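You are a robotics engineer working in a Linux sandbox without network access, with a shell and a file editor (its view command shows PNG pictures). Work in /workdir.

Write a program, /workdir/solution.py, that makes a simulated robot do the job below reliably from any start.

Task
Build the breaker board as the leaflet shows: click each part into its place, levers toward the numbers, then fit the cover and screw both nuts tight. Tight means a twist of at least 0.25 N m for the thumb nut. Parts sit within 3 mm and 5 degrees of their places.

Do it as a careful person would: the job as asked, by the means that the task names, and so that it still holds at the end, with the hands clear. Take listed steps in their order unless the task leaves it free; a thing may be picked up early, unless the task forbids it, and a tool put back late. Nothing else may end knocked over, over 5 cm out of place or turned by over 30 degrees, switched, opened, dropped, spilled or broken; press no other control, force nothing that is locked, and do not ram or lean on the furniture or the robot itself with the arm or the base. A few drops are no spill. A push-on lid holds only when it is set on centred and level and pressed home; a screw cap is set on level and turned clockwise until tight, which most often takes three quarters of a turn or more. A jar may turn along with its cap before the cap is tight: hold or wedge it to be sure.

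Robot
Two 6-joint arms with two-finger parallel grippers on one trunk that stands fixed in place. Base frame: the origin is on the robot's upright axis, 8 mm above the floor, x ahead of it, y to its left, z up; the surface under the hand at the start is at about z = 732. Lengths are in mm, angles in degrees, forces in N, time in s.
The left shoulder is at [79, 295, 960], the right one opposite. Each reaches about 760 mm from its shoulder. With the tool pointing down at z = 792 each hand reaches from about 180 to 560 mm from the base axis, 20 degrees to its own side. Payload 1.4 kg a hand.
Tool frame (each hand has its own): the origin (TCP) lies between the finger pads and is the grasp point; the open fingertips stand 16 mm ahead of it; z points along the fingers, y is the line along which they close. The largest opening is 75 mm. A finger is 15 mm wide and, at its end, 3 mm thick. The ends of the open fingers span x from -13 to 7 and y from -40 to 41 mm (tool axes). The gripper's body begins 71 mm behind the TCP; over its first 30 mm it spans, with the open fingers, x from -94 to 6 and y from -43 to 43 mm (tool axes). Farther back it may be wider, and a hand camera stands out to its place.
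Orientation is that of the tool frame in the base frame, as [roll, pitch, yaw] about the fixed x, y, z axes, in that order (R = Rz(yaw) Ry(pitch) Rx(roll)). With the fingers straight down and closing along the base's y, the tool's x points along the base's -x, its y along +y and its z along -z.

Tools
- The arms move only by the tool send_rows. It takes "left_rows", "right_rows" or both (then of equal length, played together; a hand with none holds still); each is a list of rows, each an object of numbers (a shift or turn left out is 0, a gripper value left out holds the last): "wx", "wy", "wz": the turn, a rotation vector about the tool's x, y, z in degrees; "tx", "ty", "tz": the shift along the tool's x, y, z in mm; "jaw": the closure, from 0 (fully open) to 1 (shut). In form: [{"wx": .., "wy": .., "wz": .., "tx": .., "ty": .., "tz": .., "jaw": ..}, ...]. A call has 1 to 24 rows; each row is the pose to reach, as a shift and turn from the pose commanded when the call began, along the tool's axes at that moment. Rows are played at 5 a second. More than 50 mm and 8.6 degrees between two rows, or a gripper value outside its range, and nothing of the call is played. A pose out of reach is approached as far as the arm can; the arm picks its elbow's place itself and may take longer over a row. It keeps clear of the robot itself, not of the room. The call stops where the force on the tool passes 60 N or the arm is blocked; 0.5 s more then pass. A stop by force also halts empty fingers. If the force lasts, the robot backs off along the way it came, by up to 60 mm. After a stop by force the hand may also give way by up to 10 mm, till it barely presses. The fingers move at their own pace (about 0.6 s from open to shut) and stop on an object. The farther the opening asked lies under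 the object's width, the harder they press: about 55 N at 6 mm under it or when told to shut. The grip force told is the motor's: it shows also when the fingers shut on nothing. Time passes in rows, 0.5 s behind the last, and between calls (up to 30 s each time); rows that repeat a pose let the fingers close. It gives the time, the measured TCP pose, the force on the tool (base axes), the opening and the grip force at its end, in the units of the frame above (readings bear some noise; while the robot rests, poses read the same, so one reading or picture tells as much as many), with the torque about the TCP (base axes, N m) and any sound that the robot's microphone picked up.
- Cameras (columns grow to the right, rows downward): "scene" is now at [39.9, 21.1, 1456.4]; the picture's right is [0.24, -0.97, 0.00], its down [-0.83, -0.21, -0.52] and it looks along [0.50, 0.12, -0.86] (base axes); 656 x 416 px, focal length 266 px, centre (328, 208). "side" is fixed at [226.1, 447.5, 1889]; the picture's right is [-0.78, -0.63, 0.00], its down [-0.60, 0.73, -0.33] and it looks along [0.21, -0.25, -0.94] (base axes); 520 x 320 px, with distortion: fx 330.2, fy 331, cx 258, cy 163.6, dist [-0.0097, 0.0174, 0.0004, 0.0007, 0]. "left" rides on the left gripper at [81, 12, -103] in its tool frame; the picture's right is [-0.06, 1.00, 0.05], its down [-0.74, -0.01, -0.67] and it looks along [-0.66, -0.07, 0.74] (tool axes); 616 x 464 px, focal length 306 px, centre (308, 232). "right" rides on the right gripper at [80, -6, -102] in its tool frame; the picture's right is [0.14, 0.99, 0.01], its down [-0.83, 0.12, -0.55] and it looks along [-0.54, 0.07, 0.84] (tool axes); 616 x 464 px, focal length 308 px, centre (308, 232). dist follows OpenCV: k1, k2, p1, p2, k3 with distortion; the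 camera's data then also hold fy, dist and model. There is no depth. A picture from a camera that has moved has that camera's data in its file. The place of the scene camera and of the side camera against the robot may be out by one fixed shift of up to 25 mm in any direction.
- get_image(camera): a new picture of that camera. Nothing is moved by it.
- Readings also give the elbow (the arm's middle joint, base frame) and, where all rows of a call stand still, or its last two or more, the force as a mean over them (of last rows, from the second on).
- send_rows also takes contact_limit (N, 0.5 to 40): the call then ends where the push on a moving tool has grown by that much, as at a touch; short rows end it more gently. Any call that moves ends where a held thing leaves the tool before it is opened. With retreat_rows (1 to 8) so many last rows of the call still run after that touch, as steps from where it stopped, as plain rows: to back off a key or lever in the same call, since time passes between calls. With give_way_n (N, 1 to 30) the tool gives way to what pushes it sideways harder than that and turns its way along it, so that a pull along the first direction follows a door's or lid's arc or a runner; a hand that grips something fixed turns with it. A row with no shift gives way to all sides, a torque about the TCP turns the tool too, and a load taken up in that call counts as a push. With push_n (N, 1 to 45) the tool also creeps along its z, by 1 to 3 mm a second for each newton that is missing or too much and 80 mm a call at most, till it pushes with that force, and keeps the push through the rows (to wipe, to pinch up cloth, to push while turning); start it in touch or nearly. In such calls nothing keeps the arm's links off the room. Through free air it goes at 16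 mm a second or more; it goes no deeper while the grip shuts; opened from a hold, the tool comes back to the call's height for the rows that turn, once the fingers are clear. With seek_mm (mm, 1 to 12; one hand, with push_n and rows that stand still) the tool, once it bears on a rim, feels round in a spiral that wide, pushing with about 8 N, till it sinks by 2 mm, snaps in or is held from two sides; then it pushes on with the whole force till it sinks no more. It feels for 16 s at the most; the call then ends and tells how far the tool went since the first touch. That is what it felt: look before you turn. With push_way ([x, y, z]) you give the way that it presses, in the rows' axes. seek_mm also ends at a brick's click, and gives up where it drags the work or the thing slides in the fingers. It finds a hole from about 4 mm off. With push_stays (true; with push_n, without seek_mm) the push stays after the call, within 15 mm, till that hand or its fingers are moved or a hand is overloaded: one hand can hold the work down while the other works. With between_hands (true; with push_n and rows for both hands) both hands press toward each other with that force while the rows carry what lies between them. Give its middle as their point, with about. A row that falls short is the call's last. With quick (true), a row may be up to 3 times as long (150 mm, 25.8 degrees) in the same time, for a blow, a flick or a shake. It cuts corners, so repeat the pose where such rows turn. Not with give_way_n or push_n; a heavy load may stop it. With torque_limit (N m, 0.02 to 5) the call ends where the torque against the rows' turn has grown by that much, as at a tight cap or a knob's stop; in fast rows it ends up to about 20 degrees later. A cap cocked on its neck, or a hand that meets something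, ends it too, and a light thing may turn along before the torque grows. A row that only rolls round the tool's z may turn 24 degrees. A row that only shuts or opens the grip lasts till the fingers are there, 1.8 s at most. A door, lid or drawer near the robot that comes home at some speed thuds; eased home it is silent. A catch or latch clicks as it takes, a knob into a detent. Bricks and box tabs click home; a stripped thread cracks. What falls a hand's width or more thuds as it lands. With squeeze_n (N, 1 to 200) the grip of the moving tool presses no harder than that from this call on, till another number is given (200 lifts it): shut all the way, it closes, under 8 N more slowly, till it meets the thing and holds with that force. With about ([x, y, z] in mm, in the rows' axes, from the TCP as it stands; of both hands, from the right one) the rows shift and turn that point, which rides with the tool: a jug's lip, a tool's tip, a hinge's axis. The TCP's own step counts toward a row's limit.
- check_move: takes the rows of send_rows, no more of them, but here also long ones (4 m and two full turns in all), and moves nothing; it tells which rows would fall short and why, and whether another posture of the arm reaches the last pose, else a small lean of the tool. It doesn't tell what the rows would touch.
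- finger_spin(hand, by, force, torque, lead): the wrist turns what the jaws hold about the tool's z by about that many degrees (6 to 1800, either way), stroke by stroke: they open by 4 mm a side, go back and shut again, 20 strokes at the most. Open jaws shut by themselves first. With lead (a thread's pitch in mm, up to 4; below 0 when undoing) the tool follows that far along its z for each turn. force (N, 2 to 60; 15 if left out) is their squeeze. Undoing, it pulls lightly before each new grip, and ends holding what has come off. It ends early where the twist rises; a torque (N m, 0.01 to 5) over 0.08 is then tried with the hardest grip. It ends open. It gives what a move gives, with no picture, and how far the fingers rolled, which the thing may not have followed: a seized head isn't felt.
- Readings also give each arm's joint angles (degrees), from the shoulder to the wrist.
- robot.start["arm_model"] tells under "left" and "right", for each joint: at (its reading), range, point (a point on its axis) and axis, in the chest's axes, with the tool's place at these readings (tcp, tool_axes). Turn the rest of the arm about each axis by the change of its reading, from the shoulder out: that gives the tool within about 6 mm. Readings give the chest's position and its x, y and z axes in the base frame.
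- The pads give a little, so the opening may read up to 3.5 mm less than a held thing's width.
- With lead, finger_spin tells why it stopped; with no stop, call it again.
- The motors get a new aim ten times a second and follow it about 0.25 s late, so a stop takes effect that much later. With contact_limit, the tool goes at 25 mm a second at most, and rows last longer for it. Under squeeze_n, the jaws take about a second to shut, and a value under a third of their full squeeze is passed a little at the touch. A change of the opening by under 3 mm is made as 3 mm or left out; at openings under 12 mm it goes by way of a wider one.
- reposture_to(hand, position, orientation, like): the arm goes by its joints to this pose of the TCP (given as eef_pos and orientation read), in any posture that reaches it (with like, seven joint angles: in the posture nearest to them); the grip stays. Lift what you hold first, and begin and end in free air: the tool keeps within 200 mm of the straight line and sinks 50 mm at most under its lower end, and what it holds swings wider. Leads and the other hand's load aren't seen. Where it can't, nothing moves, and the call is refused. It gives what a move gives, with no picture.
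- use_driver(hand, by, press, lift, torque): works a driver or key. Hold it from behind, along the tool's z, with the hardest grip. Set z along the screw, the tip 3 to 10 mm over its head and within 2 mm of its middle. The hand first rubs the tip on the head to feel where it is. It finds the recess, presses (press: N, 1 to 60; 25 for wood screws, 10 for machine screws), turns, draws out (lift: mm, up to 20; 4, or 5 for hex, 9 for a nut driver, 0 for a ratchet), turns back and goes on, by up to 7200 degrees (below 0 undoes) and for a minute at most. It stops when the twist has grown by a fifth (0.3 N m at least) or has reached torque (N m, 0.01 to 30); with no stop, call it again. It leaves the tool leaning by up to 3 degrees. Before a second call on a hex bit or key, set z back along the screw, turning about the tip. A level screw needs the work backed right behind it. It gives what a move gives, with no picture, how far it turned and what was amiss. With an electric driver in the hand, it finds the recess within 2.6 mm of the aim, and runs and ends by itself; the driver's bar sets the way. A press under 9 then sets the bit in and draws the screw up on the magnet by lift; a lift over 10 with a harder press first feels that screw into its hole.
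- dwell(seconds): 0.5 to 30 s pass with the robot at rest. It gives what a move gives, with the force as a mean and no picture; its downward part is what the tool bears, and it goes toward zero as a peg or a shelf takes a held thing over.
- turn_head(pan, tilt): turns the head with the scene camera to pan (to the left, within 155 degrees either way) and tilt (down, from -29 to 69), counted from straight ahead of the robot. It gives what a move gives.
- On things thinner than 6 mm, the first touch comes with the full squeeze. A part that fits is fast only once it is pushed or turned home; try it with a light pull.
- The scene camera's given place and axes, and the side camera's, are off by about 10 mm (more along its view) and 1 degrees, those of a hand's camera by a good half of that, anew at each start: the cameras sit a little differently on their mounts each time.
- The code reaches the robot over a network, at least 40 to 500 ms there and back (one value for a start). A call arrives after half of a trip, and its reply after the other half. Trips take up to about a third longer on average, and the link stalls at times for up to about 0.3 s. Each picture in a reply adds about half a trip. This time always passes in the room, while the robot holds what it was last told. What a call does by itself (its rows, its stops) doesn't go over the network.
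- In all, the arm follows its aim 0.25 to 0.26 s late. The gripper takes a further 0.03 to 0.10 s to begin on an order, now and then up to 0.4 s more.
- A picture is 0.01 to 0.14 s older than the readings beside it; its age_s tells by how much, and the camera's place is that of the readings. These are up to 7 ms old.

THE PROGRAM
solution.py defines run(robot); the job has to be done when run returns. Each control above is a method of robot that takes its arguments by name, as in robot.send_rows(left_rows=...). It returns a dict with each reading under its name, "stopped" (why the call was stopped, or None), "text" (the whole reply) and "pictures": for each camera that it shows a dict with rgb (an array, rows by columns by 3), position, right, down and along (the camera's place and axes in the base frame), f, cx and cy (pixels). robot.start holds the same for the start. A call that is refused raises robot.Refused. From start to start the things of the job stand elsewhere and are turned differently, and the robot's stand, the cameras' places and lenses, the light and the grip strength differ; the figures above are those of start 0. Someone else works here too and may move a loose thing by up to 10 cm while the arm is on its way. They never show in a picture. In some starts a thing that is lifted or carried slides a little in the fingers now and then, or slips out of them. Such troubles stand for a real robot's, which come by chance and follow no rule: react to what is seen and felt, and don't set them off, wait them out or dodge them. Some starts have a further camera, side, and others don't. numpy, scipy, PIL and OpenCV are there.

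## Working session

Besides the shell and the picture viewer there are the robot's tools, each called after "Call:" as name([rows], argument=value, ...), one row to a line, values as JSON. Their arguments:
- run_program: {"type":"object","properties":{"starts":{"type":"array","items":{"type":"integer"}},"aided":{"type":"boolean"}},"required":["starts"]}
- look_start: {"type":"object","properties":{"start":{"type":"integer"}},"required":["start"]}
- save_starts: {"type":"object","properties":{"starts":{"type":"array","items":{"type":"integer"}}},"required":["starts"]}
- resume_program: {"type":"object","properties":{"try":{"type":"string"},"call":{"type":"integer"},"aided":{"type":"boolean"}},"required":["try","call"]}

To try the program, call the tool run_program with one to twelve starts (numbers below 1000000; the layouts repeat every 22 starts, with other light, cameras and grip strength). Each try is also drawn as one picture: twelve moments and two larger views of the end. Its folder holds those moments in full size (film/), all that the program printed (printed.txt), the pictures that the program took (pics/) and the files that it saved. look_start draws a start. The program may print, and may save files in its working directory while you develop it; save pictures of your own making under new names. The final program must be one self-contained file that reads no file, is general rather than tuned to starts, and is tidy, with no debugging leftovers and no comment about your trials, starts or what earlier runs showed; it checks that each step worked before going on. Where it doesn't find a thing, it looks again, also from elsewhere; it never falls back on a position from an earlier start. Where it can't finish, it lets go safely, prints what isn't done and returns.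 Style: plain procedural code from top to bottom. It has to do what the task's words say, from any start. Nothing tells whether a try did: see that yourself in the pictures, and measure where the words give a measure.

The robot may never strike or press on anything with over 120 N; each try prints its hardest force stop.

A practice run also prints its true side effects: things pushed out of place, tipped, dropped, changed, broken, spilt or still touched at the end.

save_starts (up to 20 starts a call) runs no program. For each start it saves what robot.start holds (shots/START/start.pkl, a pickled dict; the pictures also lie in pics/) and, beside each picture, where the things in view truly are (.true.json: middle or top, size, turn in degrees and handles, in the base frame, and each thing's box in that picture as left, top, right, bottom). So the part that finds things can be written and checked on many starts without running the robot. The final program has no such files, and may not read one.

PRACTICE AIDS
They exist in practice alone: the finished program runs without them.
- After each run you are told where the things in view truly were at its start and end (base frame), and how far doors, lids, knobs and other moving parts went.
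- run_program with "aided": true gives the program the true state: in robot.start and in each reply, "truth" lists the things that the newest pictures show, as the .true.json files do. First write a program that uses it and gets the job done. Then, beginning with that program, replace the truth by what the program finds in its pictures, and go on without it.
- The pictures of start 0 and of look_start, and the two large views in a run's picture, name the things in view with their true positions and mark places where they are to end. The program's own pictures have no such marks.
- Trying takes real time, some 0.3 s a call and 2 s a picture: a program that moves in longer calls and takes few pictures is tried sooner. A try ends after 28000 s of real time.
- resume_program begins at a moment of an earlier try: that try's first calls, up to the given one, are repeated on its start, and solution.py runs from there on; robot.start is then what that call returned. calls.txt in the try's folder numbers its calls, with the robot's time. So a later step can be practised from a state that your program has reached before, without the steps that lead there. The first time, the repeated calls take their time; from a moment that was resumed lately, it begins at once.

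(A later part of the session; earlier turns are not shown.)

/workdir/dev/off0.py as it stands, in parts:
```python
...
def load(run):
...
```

```bash
cd /workdir && cat dev/par.py dev/P.json dev/base0.py dev/off0.py dev/fing.py
```

```text
# parametric shapes for offline dimension fitting
PAR=dict(pt=4,ry=-12.5,rw=17.5,rl=123,rh=11.5,dt=.6,d0=19,d1=39,dh=12,sx=60,sy=52,sl=35.5,sw=6.5,st=3,sh=9,by=70,bt=1,bl=140,bh=9,ux=135,ur=5,uh=53,ur2=3,n0=-65,n1=-54,nl=120,
 w1=8.85,w2=18.85,fy=18,fh=8,mh=44,ny=22.5,nh=64,nw=0,l0=-13,l1=-8,lw=4,lh=73,k0=-15,k1=-1,kw=3,a0=6,a1=17,aw=1.5,
 bw=6,bhh=18,bL=35,cL=33,cw=4,ch=26,
 vh=54,wx=121,wy=23,vy=-12.5,hx=42,h0=31,h1=43,hh=68,vr=3.8,vt=3,s0=-44,s1=-40,
 nr=12,nb=3,dy=-12,uy=-12,nth=15)
PAR.update(pt=6,ry=-12,rl=126,rh=12,dt=.5,d0=22,d1=38,dh=17,sy=50,sh=10,by=70,bt=1.5,bh=11,ux=136,ur=5.5,ur2=2.5,n0=-66,n1=-55,fh=6.3,l0=-14,l1=-8,lw=3,k1=-3,kw=2,a0=7,a1=15,aw=.4,bw=5.8,bhh=20,cL=32,cw=3.7,ch=27,vh=50,wy=23.5,vy=-12,hx=45,h0=30,h1=43,nr=11.5)
PAR.update(b0=68,b1=71.5,b2=68,bh0=7,bh=11,sh0=8,sh=11,rb=1,nb=3.5,nh=64.2,a1=15.3,a0=6.8,dh=17.3,rh=12.5,dt=.4)
def shapes(p):
    g=type('P',(),p); out={}
    s=[('slate',-150,150,-75,75,0,g.pt,0),('steel',-g.rl,g.rl,g.ry-g.rw,g.ry+g.rw,g.pt,g.rh,g.rb),('white',-g.nl,g.nl,g.n0,g.n1,g.pt,g.pt+.1,0)]
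    for k in(-1,1):
        s+=[('black',x-g.dt,x+g.dt,g.dy+k*g.d0,g.dy+k*g.d1,g.pt,g.dh,0) for x in(-120,-80,-40,-20,0,20,40,60,80,100,120)]
        s+=[('black',-g.bl,g.bl,k*g.b0,k*g.b1,g.pt,g.bh0,0),('black',-g.bl,g.bl,k*g.b2,k*(g.b2+.6),g.bh0,g.bh,0)]
        s+=[('steel',k*g.ux-r,k*g.ux+r,g.uy-r,g.uy+r,a,b,-1) for r,a,b in((g.ur,g.pt,g.uh),(g.ur2,g.uh,71))]
        for j in(-1,1):
          for i,a,b in((0,g.pt,g.sh0),(g.st-.6,g.sh0,g.sh)):
            s+=[('black',k*g.sx-g.sl-i,k*g.sx+g.sl+i,g.sy+j*(g.sw+i),g.sy+j*(g.sw+g.st),a,b,0),('black',k*g.sx+j*(g.sl+i),k*g.sx+j*(g.sl+g.st),g.sy-g.sw-g.st,g.sy+g.sw+g.st,a,b,0)]
    out['plate']=(s,5.)
    for n,c,w in(('main','red',g.w2),('leakage','yellow',g.w2),('surge','purple',g.w1),('stove','orange',g.w1),('geyser','green',g.w1),('plug','blue',g.w1),('light','white',g.w1),('blank','black',g.w1)):
        s=[('grey',-w,w,-40,40,g.fh,g.mh,0),('grey',-w,w,-40,-g.fy,0,g.fh,0),('grey',-w,w,g.fy,40,0,g.fh,0),(c,-w+g.nw,w-g.nw,-g.ny,g.ny,g.mh,g.nh,g.nb)]
        if n!='blank': s+=[('black' if n=='light' else c,-w+g.lw,w-g.lw,g.l0,g.l1,g.nh,g.lh,1),('black',-w+g.kw,w-g.kw,g.k0,g.k1,g.nh,g.nh+.1,0),('white',-w+g.aw,w-g.aw,g.a0,g.a1,g.nh,g.nh+.1,0)]
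        out[n]=(s,3.)
    for n,c in(('neutral','blue'),('earth','green')): out[n]=([(c,-g.bL,g.bL,-g.bw,g.bw,0,g.bhh,0),('brass',-g.cL,g.cL,-g.cw,g.cw,g.bhh,g.ch,0)],2.5)
    t=g.vh-g.vt
    s=[('white',-150,150,g.vy+g.wy,75,t,g.vh,0),('white',-150,150,-75,g.vy-g.wy,t,g.vh,0),('white',-g.hx,g.hx,g.h0,g.h1,g.vh,g.hh,1.5)]
    for k in(-1,1):
        s+=[('white',k*g.wx,k*150,g.vy-g.wy,g.vy+g.wy,t,g.vh,0),('white',-150,150,k*72,k*75,0,t,0),('white',k*147,k*150,-72,72,0,t,0),('black',k*g.ux-g.vr,k*g.ux+g.vr,g.vy-g.vr,g.vy+g.vr,g.vh,g.vh+.1,-1)]
    for c,a,b in(('red',0,2),('yellow',2,4),('purple',4,5),('orange',5,6),('green',6,7),('blue',7,8),('blue',8,9),('black',11,12)): s+=[(c,-119.2+20*a,-120.8+20*b,g.s0,g.s1,g.vh,g.vh+.1,0)]
    out['cover']=(s,4.)
    out['nut']=([('brass',-g.nr,g.nr,-g.nr,g.nr,0,g.nth,-1),('black',-2.7,2.7,-2.7,2.7,g.nth,g.nth+.1,-1)],3.)
    return out
KIND={'breaker board back plate':'plate','breaker board cover':'cover','main switch':'main','earth leakage unit':'leakage','surge arrester':'surge','stove circuit breaker':'stove','geyser circuit breaker':'geyser','plug circuit breaker':'plug','light circuit breaker':'light','blanking module':'blank','neutral bar':'neutral','earth bar':'earth','thumb nut':'nut'}
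{"pt": 5.618903581932993, "ry": -12.089317308839016, "rw": 17.416485010052593, "rl": 126.22837349070538, "rh": 13.233757056604263, "dt": 0.49588652135334954, "d0": 22.05755868364507, "d1": 37.94090431144554, "dh": 16.727120766346754, "sx": 60.054546778107536, "sy": 50.05703359101672, "sl": 35.460483649828085, "sw": 6.436652429339444, "st": 2.852910181524616, "sh": 11.389827608488329, "by": 70, "bt": 1.5, "bl": 140.04297955491833, "bh": 11.3487769178633, "ux": 136.04141564846964, "ur": 5.455049997973986, "uh": 52.60143915119122, "ur2": 2.0390216052516776, "n0": -65.61222169653091, "n1": -54.379909345768965, "nl": 120.25991114871293, "w1": 8.819006985978671, "w2": 18.684192445615803, "fy": 18.053866684467607, "fh": 6.202800922485413, "mh": 44.03962937069927, "ny": 22.51661620548278, "nh": 64.31386043993928, "nw": -0.16448071788304736, "l0": -13.809870583114783, "l1": -8.10287433848961, "lw": 3.330712935944368, "lh": 73, "k0": -14.979419879554657, "k1": -3.0308776580112666, "kw": 2.0012323988285847, "a0": 6.777815029160729, "a1": 15.346990420750958, "aw": 0.46929946758930724, "bw": 5.597975201305339, "bhh": 19.790085860199543, "bL": 35, "cL": 32.14546435011723, "cw": 3.609742903754499, "ch": 27.881440669226496, "vh": 49.59835531809308, "wx": 120.89955411997636, "wy": 23.5745700301491, "vy": -11.93833020375758, "hx": 44.0201079791629, "h0": 30.517663117317856, "h1": 43.2002318858458, "hh": 68, "vr": 3.713530179461858, "vt": 2.718610395970204, "s0": -44.20471322884123, "s1": -40.00441280429516, "nr": 11.431031236205945, "nb": 3.430489648864124, "dy": -12, "uy": -12.121802588447311, "nth": 15, "b0": 67.88285036828307, "b1": 71.1919407210559, "b2": 67.76162745177409, "bh0": 7.506813512076956, "sh0": 9.079530531391933, "rb": 1.6378385904089134}import time, pickle
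import numpy as np, cv2
from scipy.spatial.transform import Rotation as Rot

def rv(v): return cv2.Rodrigues(np.asarray(v,float))[0]
def logr(R): return Rot.from_matrix(R).as_rotvec()
def TT(R,p):
    T=np.eye(4); T[:3,:3]=R; T[:3,3]=p; return T
def inv(T): return TT(T[:3,:3].T,-T[:3,:3].T@T[:3,3])
def Rz(a): return rv([0,0,np.radians(a)])
def Ry(a): return rv([0,np.radians(a),0])
def Rx(a): return rv([np.radians(a),0,0])
DOWN=np.diag([-1.,1,-1])
def tool(p,yaw=0,tilt=0,roll=0): return TT(Rz(yaw)@Ry(-tilt)@DOWN@Rz(roll),p)
class S: pass
LOG=[]
def note(kind,r,**kw):
    S.last=dict(getattr(S,'last',{}),**r)
    LOG.append(dict(kind=kind,r={k:v for k,v in r.items() if k!='pictures'},**kw))
    return r
def pose(h,r=None):
    r=r or S.last
    return TT(Rot.from_euler('xyz',r[h+'_orientation'],degrees=True).as_matrix(),r[h+'_eef_pos'])
def row(T0,T,jaw=None):
    D=inv(T0)@T; w=np.degrees(logr(D[:3,:3]))
    d=dict(wx=w[0],wy=w[1],wz=w[2],tx=D[0,3],ty=D[1,3],tz=D[2,3])
    if jaw is not None: d['jaw']=jaw
    return {k:float(v) for k,v in d.items()}
def interp(A,B,s): return TT(A[:3,:3]@rv(s*logr(A[:3,:3].T@B[:3,:3])),A[:3,3]*(1-s)+B[:3,3]*s)
def init(robot):
    S.robot=robot; note('start',robot.start); S.cmd={h:pose(h) for h in('left','right')}
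def go(h,T,step=30,astep=7,jaw=None,hold=0,**kw):
    A=S.cmd[h]
    n=int(max(1,np.ceil(np.linalg.norm(T[:3,3]-A[:3,3])/step),np.ceil(np.degrees(np.linalg.norm(logr(A[:3,:3].T@T[:3,:3])))/astep)))
    P=[interp(A,T,(i+1)/n) for i in range(n)]+[T]*hold
    for i in range(0,len(P),24):
        t=time.time()
        r=S.robot.send_rows(**{h+'_rows':[row(S.cmd[h],X,jaw) for X in P[i:i+24]]},**kw)
        S.cmd[h]=P[i:i+24][-1]
        note('move',r,h=h,cmd=S.cmd[h].copy())
        E=pose(h); 
        print('go',h,'t=%.1f'%r['clock'],'real %.2f'%(time.time()-t),'pos',np.round(E[:3,3],1),'err',np.round(E[:3,3]-S.cmd[h][:3,3],1),np.round(np.degrees(logr(E[:3,:3]@S.cmd[h][:3,:3].T)),1),'F',r[h+'_wrist_force'],'gap',r[h+'_finger_gap'],r['stopped'],list(r.get('pictures',{}).keys()))
        if r['stopped']:
            print(r['text']); S.cmd[h]=pose(h); break
    return r
def shot(c,name=''):
    t=time.time()
    r=S.robot.get_image(camera=c); p=dict(r['pictures'][c])
    note('shot',r,cam=c,pic=p,name=name,last={k:v for k,v in S.last.items() if k!='pictures'})
    print('shot',c,name,'%.2f'%(time.time()-t))
    return p
def save(): pickle.dump(LOG,open('log.pkl','wb'))
M0=np.array([[0,0,1.],[0,1,0],[-1,0,0]])
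SH={'left':np.array([60,300,960.]),'right':np.array([60,-300,960.])}
def joints(h,r=None):
    j=np.array((r or S.last)[h+'_joint angles']); s=1 if h=='left' else -1
    return np.array([-s*j[0],j[1],j[3]-90,j[4],s*(j[5]-90),-s*j[6]])
def fk(h,q):
    R=Rz(q[0]);p=SH[h]+R@[20,0,0]
    R=R@Ry(q[1]);p=p+R@[0,0,264]
    R=R@Ry(q[2]);p=p+R@[245,0,60]
    R=R@Ry(q[3]);p=p+R@[74,0,0]
    R=R@Rz(q[4])@Rx(q[5])@M0
    return TT(R,p+R@[44,0,166.3])
def ik(h,T):
    R=T[:3,:3];W=T[:3,3]-R@[44,0,166.3]-SH[h]
    a=np.degrees(np.arctan2(W[1],W[0]));A=Rz(-a)@R@M0.T
    e=np.degrees(np.arcsin(A[1,0]));P=np.degrees(np.arctan2(-A[2,0],A[0,0]));g=np.degrees(np.arctan2(-A[1,2],A[1,1]))
    x=np.hypot(W[0],W[1])-20-74*np.cos(np.radians(P));z=W[2]+74*np.sin(np.radians(P))
    L=np.hypot(x,z);l2=np.hypot(245,60)
    b=np.degrees(np.arctan2(x,z)-np.arccos((L*L+264**2-l2*l2)/(2*L*264)))
    c=np.degrees(np.arccos((L*L-264**2-l2*l2)/(2*264*l2))-np.arctan2(245,60))
    return np.array([a,b,c,P-b-c,e,g])
def goq(h,q,step=4,jaw=None,hold=0,**kw):
    q0=ik(h,S.cmd[h]); n=int(max(1,np.ceil(np.abs(q-q0).sum()/step/1.5),np.ceil(np.abs(q-q0).max()/step)))
    P=[fk(h,q0+(q-q0)*(i+1)/n) for i in range(n)];P+=P[-1:]*hold
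    for i in range(0,len(P),24):
        r=S.robot.send_rows(**{h+'_rows':[row(S.cmd[h],X,jaw) for X in P[i:i+24]]},**kw)
        S.cmd[h]=P[i:i+24][-1]
        note('move',r,h=h,cmd=S.cmd[h].copy())
        if r['stopped']: print(r['text'][:300]);break
    return r
import pickle,sys,time,glob
sys.path.insert(0,'/workdir/dev')
for f in ('10_geometry','20_shapes','30_vision'): exec(open(f'/workdir/src/{f}.py').read())
from par import *
from base0 import joints
np.set_printoptions(precision=2,suppress=True,linewidth=170)
S.random=np.random.default_rng(0)
def truth_poses(t,sh,z0):
    out=[]
    for R in ([np.eye(4)] if t['tilt']<10 else [rot(0,90),rot(0,-90)] if 'bar' in t['name'] else [rot(2,a)@rot(1,b) for a in(0,90,180,270) for b in(90,-90)]):
        T=rot(2,t['yaw'])@R;T[:3,3]=t['centre']-T[:3,:3]@sh.middle*S.scale;T[2,3]+=z0-carry(T,sh.box*S.scale)[:,2].min();out.append(T)
    return out
def hand_view(p):
    w=np.median(p['rgb'][440:,150:450].reshape(-1,3),0);v=make_view(p,w/w.mean());return v
def draw(v,fits,k=2):
    im=cv2.resize(np.clip(v.rgb[...,::-1]*(.6+.4*v.free[...,None])*1.2,0,255).astype('u1'),None,fx=k,fy=k,interpolation=cv2.INTER_CUBIC)
    for f in fits:
        for p,m,w in zip(f.edges.pixel,f.miss,f.weight): cv2.circle(im,tuple(np.int32(((p+.5)*k-.5)*16)),12,(0,255,0) if w>.15 else (0,0,255),-1,16,4)
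    return im
def grip_mask(v,Tc,gap):
    C=inv(Tc)
    for k in(-1,1):
        for P in ([[9,-2,14],[-7,-2,14],[9,5,14],[-7,5,14],[9,-2,-62],[-85,-2,-62],[9,26,-62],[-85,26,-62]],[[9,-2,-50],[-98,-2,-45],[9,30,-55],[-98,30,-45],[9,30,-75],[-98,30,-75],[9,-2,-75]]):
            P=np.array(P,float);P[:,1]=k*(P[:,1]+gap/2);fill(v.free,project(v,carry(C,P)),0)
    fill(v.free,project(v,carry(C,corners([-96,-50,-90],[9,50,-58]))),0)
    v.free=cv2.erode(v.free,np.ones((17,17)))
def load(run):
    A=pickle.load(open(f'/workdir/runs/{run}/log.pkl','rb'));th=A[0]['r']['truth'];S.scale=th[0]['size'][0]/300
    V=[]
    for i,e in enumerate([e for e in A if e['kind']=='shot']):
        if e['cam']=='scene' or e['name']=='jaw': continue
        v=hand_view(e['pic']);v.i=i;v.hand=e['cam'];v.name=e['name'];r=e['last'];v.truth=e['r']['truth']
        v.tool=pose(r[v.hand+'_eef_pos'],Rotation.from_euler('xyz',r[v.hand+'_orientation'],degrees=True).as_matrix());v.q=inverse(v.hand,v.tool);v.r=r
        grip_mask(v,inv(v.tool)@v.told,75);learn_table(v,v.free);V.append(v)
    return V,th
exec(open('/workdir/dev/off0.py').read())
S.scale=1
def finger_shape(gap,p):
    rows=[]
    L=[((7,p[0],16),(7,p[1],p[2]),(0,1,0),10),((7,p[1],p[2]),(7,p[3],-30),(0,1,0),14),((7,p[4],16),(p[5],p[4],16),(0,-1,1),4),((p[5],p[4],16),(p[6],p[7],-20),(0,-1,0),16),((7,p[4],16),(7,p[0],16),(0,0,1),3)]
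    for k in(-1,1):
        for a,b,o,n in L:
            a,b=[(np.array(x,float)+[0,gap/2,0])*[1,k,1] for x in(a,b)]
            for i in range(n): rows.append(np.r_[a+(b-a)*(i+1)/(n+1),unit(b-a),0,0,0,np.array(o)*[1,k,1],0,0])
    return Record(edges=np.array(rows),low=None,paint=[PAINTS.index('black'),0])
G=[]
def item(pic,r,h):
    v=hand_view(pic);T=pose(r[h+'_eef_pos'],Rotation.from_euler('xyz',r[h+'_orientation'],degrees=True).as_matrix());m=v.free.copy();m[230:]=0;learn_table(v,m);return v,r[h+'_finger_gap'],inv(v.told)@T
for run in('006_start4','006_start3'):
    L=[e for e in pickle.load(open(f'runs/{run}/log.pkl','rb')) if e['kind']=='shot']
    for ids in([3,0],[7,4]): G.append([item(L[i]['pic'],L[i]['last'],L[i]['cam']) for i in ids])
for s in range(24):
    d=pickle.load(open(f'shots/{s}/start.pkl','rb'))
    for h in HANDS: G.append([item(d['pictures'][h],d,h)])
p=np.array([1.8,5,-3,19,0,-4,-42,1.]);Ts=[];Ds=[]
for g in G:
    v,gap,T=g[0];A=adjoint(inv(T));D=A@np.diag([3.5,3.5,7,.5,.5,.5])**2@A.T;f=fit_shape(v,finger_shape(gap,p),T,D,good=.85);Ts.append(f.T);Ds.append(D);print('%.2f'%f.match,end=' ')
for it in range(8):
    HH=np.eye(8)*.3;gg=np.zeros(8);ms=[]
    for n,g in enumerate(G):
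        A=inv(Ds[n]);X=np.zeros((6,8));a=-A@twist(inv(g[0][2])@Ts[n])
        for v,gap,_ in g:
            sh=finger_shape(gap,p);e=visible_edges(v,sh,Ts[n]);off,w=edge_points(v,e,5);w=w/(1+(off/max(.8,3*.7**it))**2)**2;c=w.argmax(1);w=w[np.arange(len(c)),c]*(10 if len(g)>1 else 2);r=off[np.arange(len(c)),c]
            B=np.stack([(e.J[:,:3]*(finger_shape(gap,p+d).edges-sh.edges)[e.rows,:3]).sum(1) for d in np.eye(8)],1)
            A+=(e.J.T*w)@e.J;X+=(e.J.T*w)@B;a+=e.J.T@(w*r);HH+=(B.T*w)@B;gg+=B.T@(w*r);ms.append(np.mean(np.abs(r)<.7))
        K=np.linalg.solve(A,X);HH-=X.T@K;gg-=K.T@a;Ts[n]=Ts[n]@nudge(np.linalg.solve(A,a))
    p+=np.linalg.solve(HH,gg)
print('\n',p,np.sqrt(np.diag(inv(HH))));print(np.array(ms))
E=np.array([twist(g[0][2]@inv(T)) for g,T in zip(G,Ts)]);print(E[:4]);print(E.mean(0),E.std(0),np.abs(E).max(0))
```

View /workdir/start0/pics/000_scene.png

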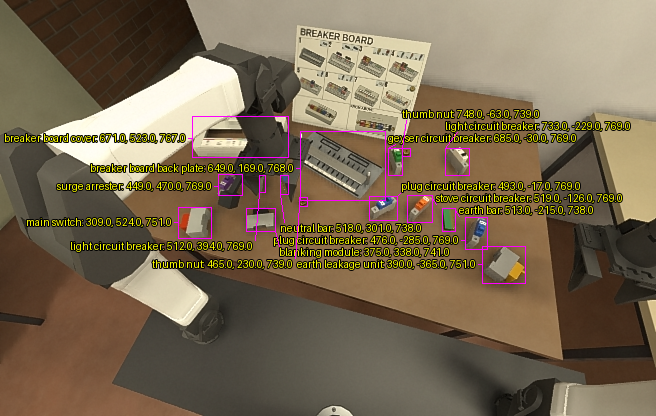

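```bash
cd /workdir && head -22 /tmp/all.txt; ls v | head -50; cat shots/0/pics/000_scene.true.json | head -c 1500; cat dev/mont.py; cat dev/armerr.py
```

```text
start 0 16 4
   blanking module            [375, 338, 741] [18, 82, 65] 19 90 [732, 750] 
   breaker board back plate   [649, 169, 768] [307, 153, 73] -113 0 [732, 804] 
   breaker board cover        [671, 523, 767] [307, 153, 69] -78 0 [732, 801] 
   earth bar                  [513, -215, 738] [72, 12, 29] 7 90 [732, 744] 
   earth leakage unit         [390, -365, 751] [39, 82, 75] -120 90 [732, 770] 
   geyser circuit breaker     [685, -30, 769] [18, 82, 75] -68 0 [732, 806] 
   light circuit breaker      [512, 394, 769] [18, 82, 75] -76 0 [732, 806] 
   light circuit breaker      [733, -229, 769] [18, 82, 75] -55 0 [732, 806] 
   main switch                [309, 524, 751] [39, 82, 75] 109 90 [732, 770] 
   neutral bar                [518, 301, 738] [72, 12, 29] -141 90 [732, 744] 
   plug circuit breaker       [476, -285, 769] [18, 82, 75] -104 0 [732, 806] 
   plug circuit breaker       [493, -17, 769] [18, 82, 75] 44 0 [732, 806] 
   stove circuit breaker      [519, -126, 769] [18, 82, 75] -123 0 [732, 806] 
   surge arrester             [449, 470, 769] [18, 82, 75] 79 0 [732, 806] 
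   thumb nut                  [465, 230, 739] [26, 24, 15] -37 0 [732, 747] 
   thumb nut                  [748, -63, 739] [26, 24, 15] -169 0 [732, 747] 
start 1 16 4
   blanking module            [234, 434, 741] [17, 76, 61] -169 90 [732, 749] 
   breaker board back plate   [562, 89, 766] [287, 143, 68] -88 0 [732, 800] 
   breaker board cover        [529, 414, 765] [287, 143, 65] -88 0 [732, 797] 
   earth bar                  [411, -133, 738] [67, 11, 27] -49 90 [732, 744] 
a.png
m0.png
m1.png
{"time_s": 0.0, "things": [{"name": "breaker board back plate", "centre": [649.0, 169.0, 768.0], "size": [307.0, 153.0, 73.0], "yaw": -113.0, "tilt": 0, "foot_top_z": [732.0, 804.0], "box": [300, 131, 385, 200]}, {"name": "breaker board cover", "centre": [671.0, 523.0, 767.0], "size": [307.0, 153.0, 69.0], "yaw": -78.0, "tilt": 0, "foot_top_z": [732.0, 801.0], "box": [192, 116, 288, 157]}, {"name": "main switch", "centre": [309.0, 524.0, 751.0], "size": [39.0, 82.0, 75.0], "yaw": 109.0, "tilt": 90, "foot_top_z": [732.0, 770.0], "box": [178, 207, 211, 238]}, {"name": "earth leakage unit", "centre": [390.0, -365.0, 751.0], "size": [39.0, 82.0, 75.0], "yaw": -120.0, "tilt": 90, "foot_top_z": [732.0, 770.0], "box": [482, 246, 525, 283]}, {"name": "surge arrester", "centre": [449.0, 470.0, 769.0], "size": [18.0, 82.0, 75.0], "yaw": 79.0, "tilt": 0, "foot_top_z": [732.0, 806.0], "box": [218, 174, 242, 195]}, {"name": "stove circuit breaker", "centre": [519.0, -126.0, 769.0], "size": [18.0, 82.0, 75.0], "yaw": -123.0, "tilt": 0, "foot_top_z": [732.0, 806.0], "box": [407, 195, 432, 222]}, {"name": "geyser circuit breaker", "centre": [685.0, -30.0, 769.0], "size": [18.0, 82.0, 75.0], "yaw": -68.0, "tilt": 0, "foot_top_z": [732.0, 806.0], "box": [388, 148, 402, 175]}, {"name": "plug circuit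 breaker", "centre": [476.0, -285.0, 769.0], "size": [18.0, 82.0, 75.0], "yaw": -104.0, "tilt": 0, "foot_top_z": [732.0, 806.0], "box": [465, 217, 487, 249]}, {"name": "plug circuit breaker", "centreimport sys,cv2,numpy as np
# usage: mont.py out cols scale [rot] files...
out,cols,sc=sys.argv[1],int(sys.argv[2]),float(sys.argv[3]); fs=sys.argv[4:]
rot=fs[0]=='rot'
if rot: fs=fs[1:]
ims=[]
for f in fs:
    im=cv2.imread(f)
    if rot and ('left' in f or 'right' in f): im=im[::-1,::-1].copy()
    im=cv2.resize(im,None,fx=sc,fy=sc,interpolation=cv2.INTER_AREA if sc<1 else cv2.INTER_CUBIC)
    cv2.putText(im,f.split('/')[-1][:-4],(4,14),0,0.5,(0,255,255),1); ims.append(im)
H=max(i.shape[0] for i in ims);W=max(i.shape[1] for i in ims)
M=np.zeros((H*((len(ims)+cols-1)//cols),W*cols,3),np.uint8)
for k,i in enumerate(ims): M[k//cols*H:k//cols*H+i.shape[0],k%cols*W:k%cols*W+i.shape[1]]=i
cv2.imwrite(out,M)
exec(open('/workdir/dev/off0.py').read())
def least_squares(f,x,**k):
    for it in range(3):
        r=f(x);J=np.stack([(f(x+1e-4*e)-r)/1e-4 for e in np.eye(len(x))],1);w=np.ones(len(r))
        for _ in range(10):
            d=-np.linalg.solve((J.T*w)@J,J.T@(w*r));w=1/(1+((r+J@d)/2.5)**2);w[-len(x):]=1
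        x=x+d
    r=f(x);return Record(x=x,fun=r,cost=(np.log(1+(r/2.5)**2)*3.1).sum(),sd=np.sqrt(np.diag(inv((J.T*w)@J))))
obs=pickle.load(open('/tmp/obs.pkl','rb'))
def grav(h,q):
    F=links(h,q);pts=[(1,1.5,[0,0,132]),(2,1.0,[122,0,55]),(3,.47,[50,0,50]),(4,.4,[0,0,0]),(5,.75,[70,0,0])]
    t=np.zeros(6)
    for i,ax in enumerate((2,1,1,1,2,0)):
        for j,m,c in pts:
            if j>=i: t[i]+=np.cross(carry(F[j],np.array(c))-F[i][:3,3],[0,0,-9.81*m])@F[i][:3,ax]/1000
    return t
for run in('006_start4','006_start3'):
  O=[o for o in obs if o[0]==run and o[8]!='nut' and not(run[-1]=='3' and o[8]=='leakage')]
  keys=sorted({(o[8],tuple(np.round((o[5]@o[10])[:2,3]))) for o in O})
  for mode in('off','flex','flex+bl'):
    def model(p,o):
        a=p[:26] if o[2]=='left' else p[26:52];g=grav(o[2],o[3]);q=o[3]+a[:6]
        if mode!='off': q=q+a[12:18]*g
        if mode=='flex+bl':
            J=jacobian(o[2],o[3]);R=o[4][:3,:3];tau=J.T@np.r_[R.T@o[6]*57.3/1000,R.T@o[7]];q=q+a[18:24]*np.tanh(tau/[.5,1,1,.1,.1,.1])
        return forward(o[2],q)@inv(o[4])@o[5]@nudge(a[6:12])
    def f(p):
        r=[]
        for o in O:
            W=o[5]@o[10];i=keys.index((o[8],tuple(np.round(W[:2,3]))));d=p[53+3*i:56+3*i];W=shift(*W[:3,3])@shift(d[0],d[1],0)@rot(2,d[2])@shift(*-W[:3,3])@W
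            T=inv(model(p,o))@W;T[:3,3]/=1+p[52]/100;e=twist(inv(o[9])@T)
            C=inv(o[11]+1e-6*np.eye(6))+np.diag([.15]*3+[.05]*3)**2;r.append(np.linalg.cholesky(inv(C)).T@e)
        sg=np.r_[[3]*6,[5]*3,[.6]*3,[.5,.5,.5,2,2,2],[.5]*6,1,1]
        return np.r_[np.concatenate(r),p[:26]/sg,p[26:52]/sg,p[52]/.2,p[53:]/.4]
    o=least_squares(f,np.zeros(53+3*len(keys)),loss='soft_l1',max_nfev=8);print(run,mode,len(O),'cost %.0f'%o.cost,'rms',np.median(np.abs(o.fun[:6*len(O)])).round(2),o.x[52].round(2))
    for a in(o.x[:26],o.x[26:52]): print('  off',a[:6],'cam',a[6:12],'flex',a[12:18] if mode!='off' else '','bl',a[18:24] if mode=='flex+bl' else '')
    if mode!='off':
        print('  resid',np.std([twist(inv(x[4])@x[5]@inv(model(o.x,x))@x[5]@x[10]@inv(x[9])@inv(x[5])@x[4]) for x in O if x[8]=='plate'],0))
print(grav('left',O[0][3]))
print(o.sd[:26])
```

```bash
cd /workdir && cat > dev/maps.py <<'E'
import re,numpy as np,cv2,sys
txt=open('/tmp/all.txt').read().split('start ')[1:]
L={}
for b in txt:
    ls=b.strip().split('\n');n=int(ls[0].split()[0]);L[n]=[]
    for l in ls[1:]:
        m=re.match(r'\s+(.*?)\s+(\[.*?\]) (\[.*?\]) (\S+) (\S+) (\[.*?\])',l)
        L[n].append(dict(name=m[1],centre=eval(m[2]),size=eval(m[3]),yaw=float(m[4]),tilt=float(m[5]),foot_top_z=eval(m[6])))
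import json;json.dump(L,open('/workdir/dev/layouts.json','w'))
col={'blank':(30,30,30),'plate':(130,130,130),'cover':(220,220,220),'earth bar':(0,170,0),'leak':(0,220,230),'geyser':(0,170,0),'light':(255,255,255),'main':(0,0,220),'neutral':(220,60,0),'plug':(220,60,0),'stove':(0,130,255),'surge':(200,0,150),'nut':(0,200,255)}
def draw(n):
    k=.3;im=np.full((290,460,3),(110,140,170),np.uint8)
    P=lambda p:(int(230-p[1]*k),int(290-p[0]*k))
    for s in(1,-1):
        for r in(487,614,722): cv2.circle(im,P([60,300*s]),int(r*k),(90,110,130),1,16)
        cv2.circle(im,P([60,300*s]),8,(0,0,0),-1)
    for t in L[n]:
        c=[v for kk,v in col.items() if kk in t['name']][0];a=np.radians(t['yaw']);R=np.array([[np.cos(a),-np.sin(a)],[np.sin(a),np.cos(a)]]);s=t['size']
        e=s[:2] if t['tilt']<10 else [s[0],s[2]] if 'bar' in t['name'] else [s[2],s[1]]
        pts=[P(t['centre'][:2]+R@(np.array(e)*q/2)) for q in([1,1],[1,-1],[-1,-1],[-1,1])]
        cv2.fillConvexPoly(im,np.array(pts),c,16)
        if t['tilt']>10: d=[0,-e[1]/2] if 'bar' in t['name'] else [e[0]/2,0];cv2.circle(im,P(t['centre'][:2]+R@d),3,(255,0,255),-1)
        if 'nut' not in t['name'] and 'bar' not in t['name']: cv2.circle(im,P(t['centre'][:2]+R@[0,-e[1]/2*(1 if t['tilt']<10 else -1)]),2,(255,255,0),-1)
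    cv2.putText(im,str(n),(3,18),0,.7,(0,0,0),2);im[-1]=0;im[:,-1]=0;return im
for j in(0,1):
    ims=[draw(min(n,21)) for n in range(12*j,12*j+12)]
    cv2.imwrite(f'/workdir/v/map{j}.png',np.vstack([np.hstack(ims[i:i+3]) for i in range(0,12,3)]))
E
python3 dev/maps.py; python3 -c "
import json;L=json.load(open('/workdir/dev/layouts.json'));print({k:len(v) for k,v in L.items()})"
```

```text
{'0': 16, '1': 16, '2': 16, '3': 16, '4': 16, '5': 16, '6': 16, '7': 16, '8': 16, '9': 16, '10': 16, '11': 16, '12': 16, '13': 16, '14': 16, '15': 16, '16': 16, '17': 16, '18': 16, '19': 16, '20': 16, '21': 16, '22': 16, '23': 16}
```

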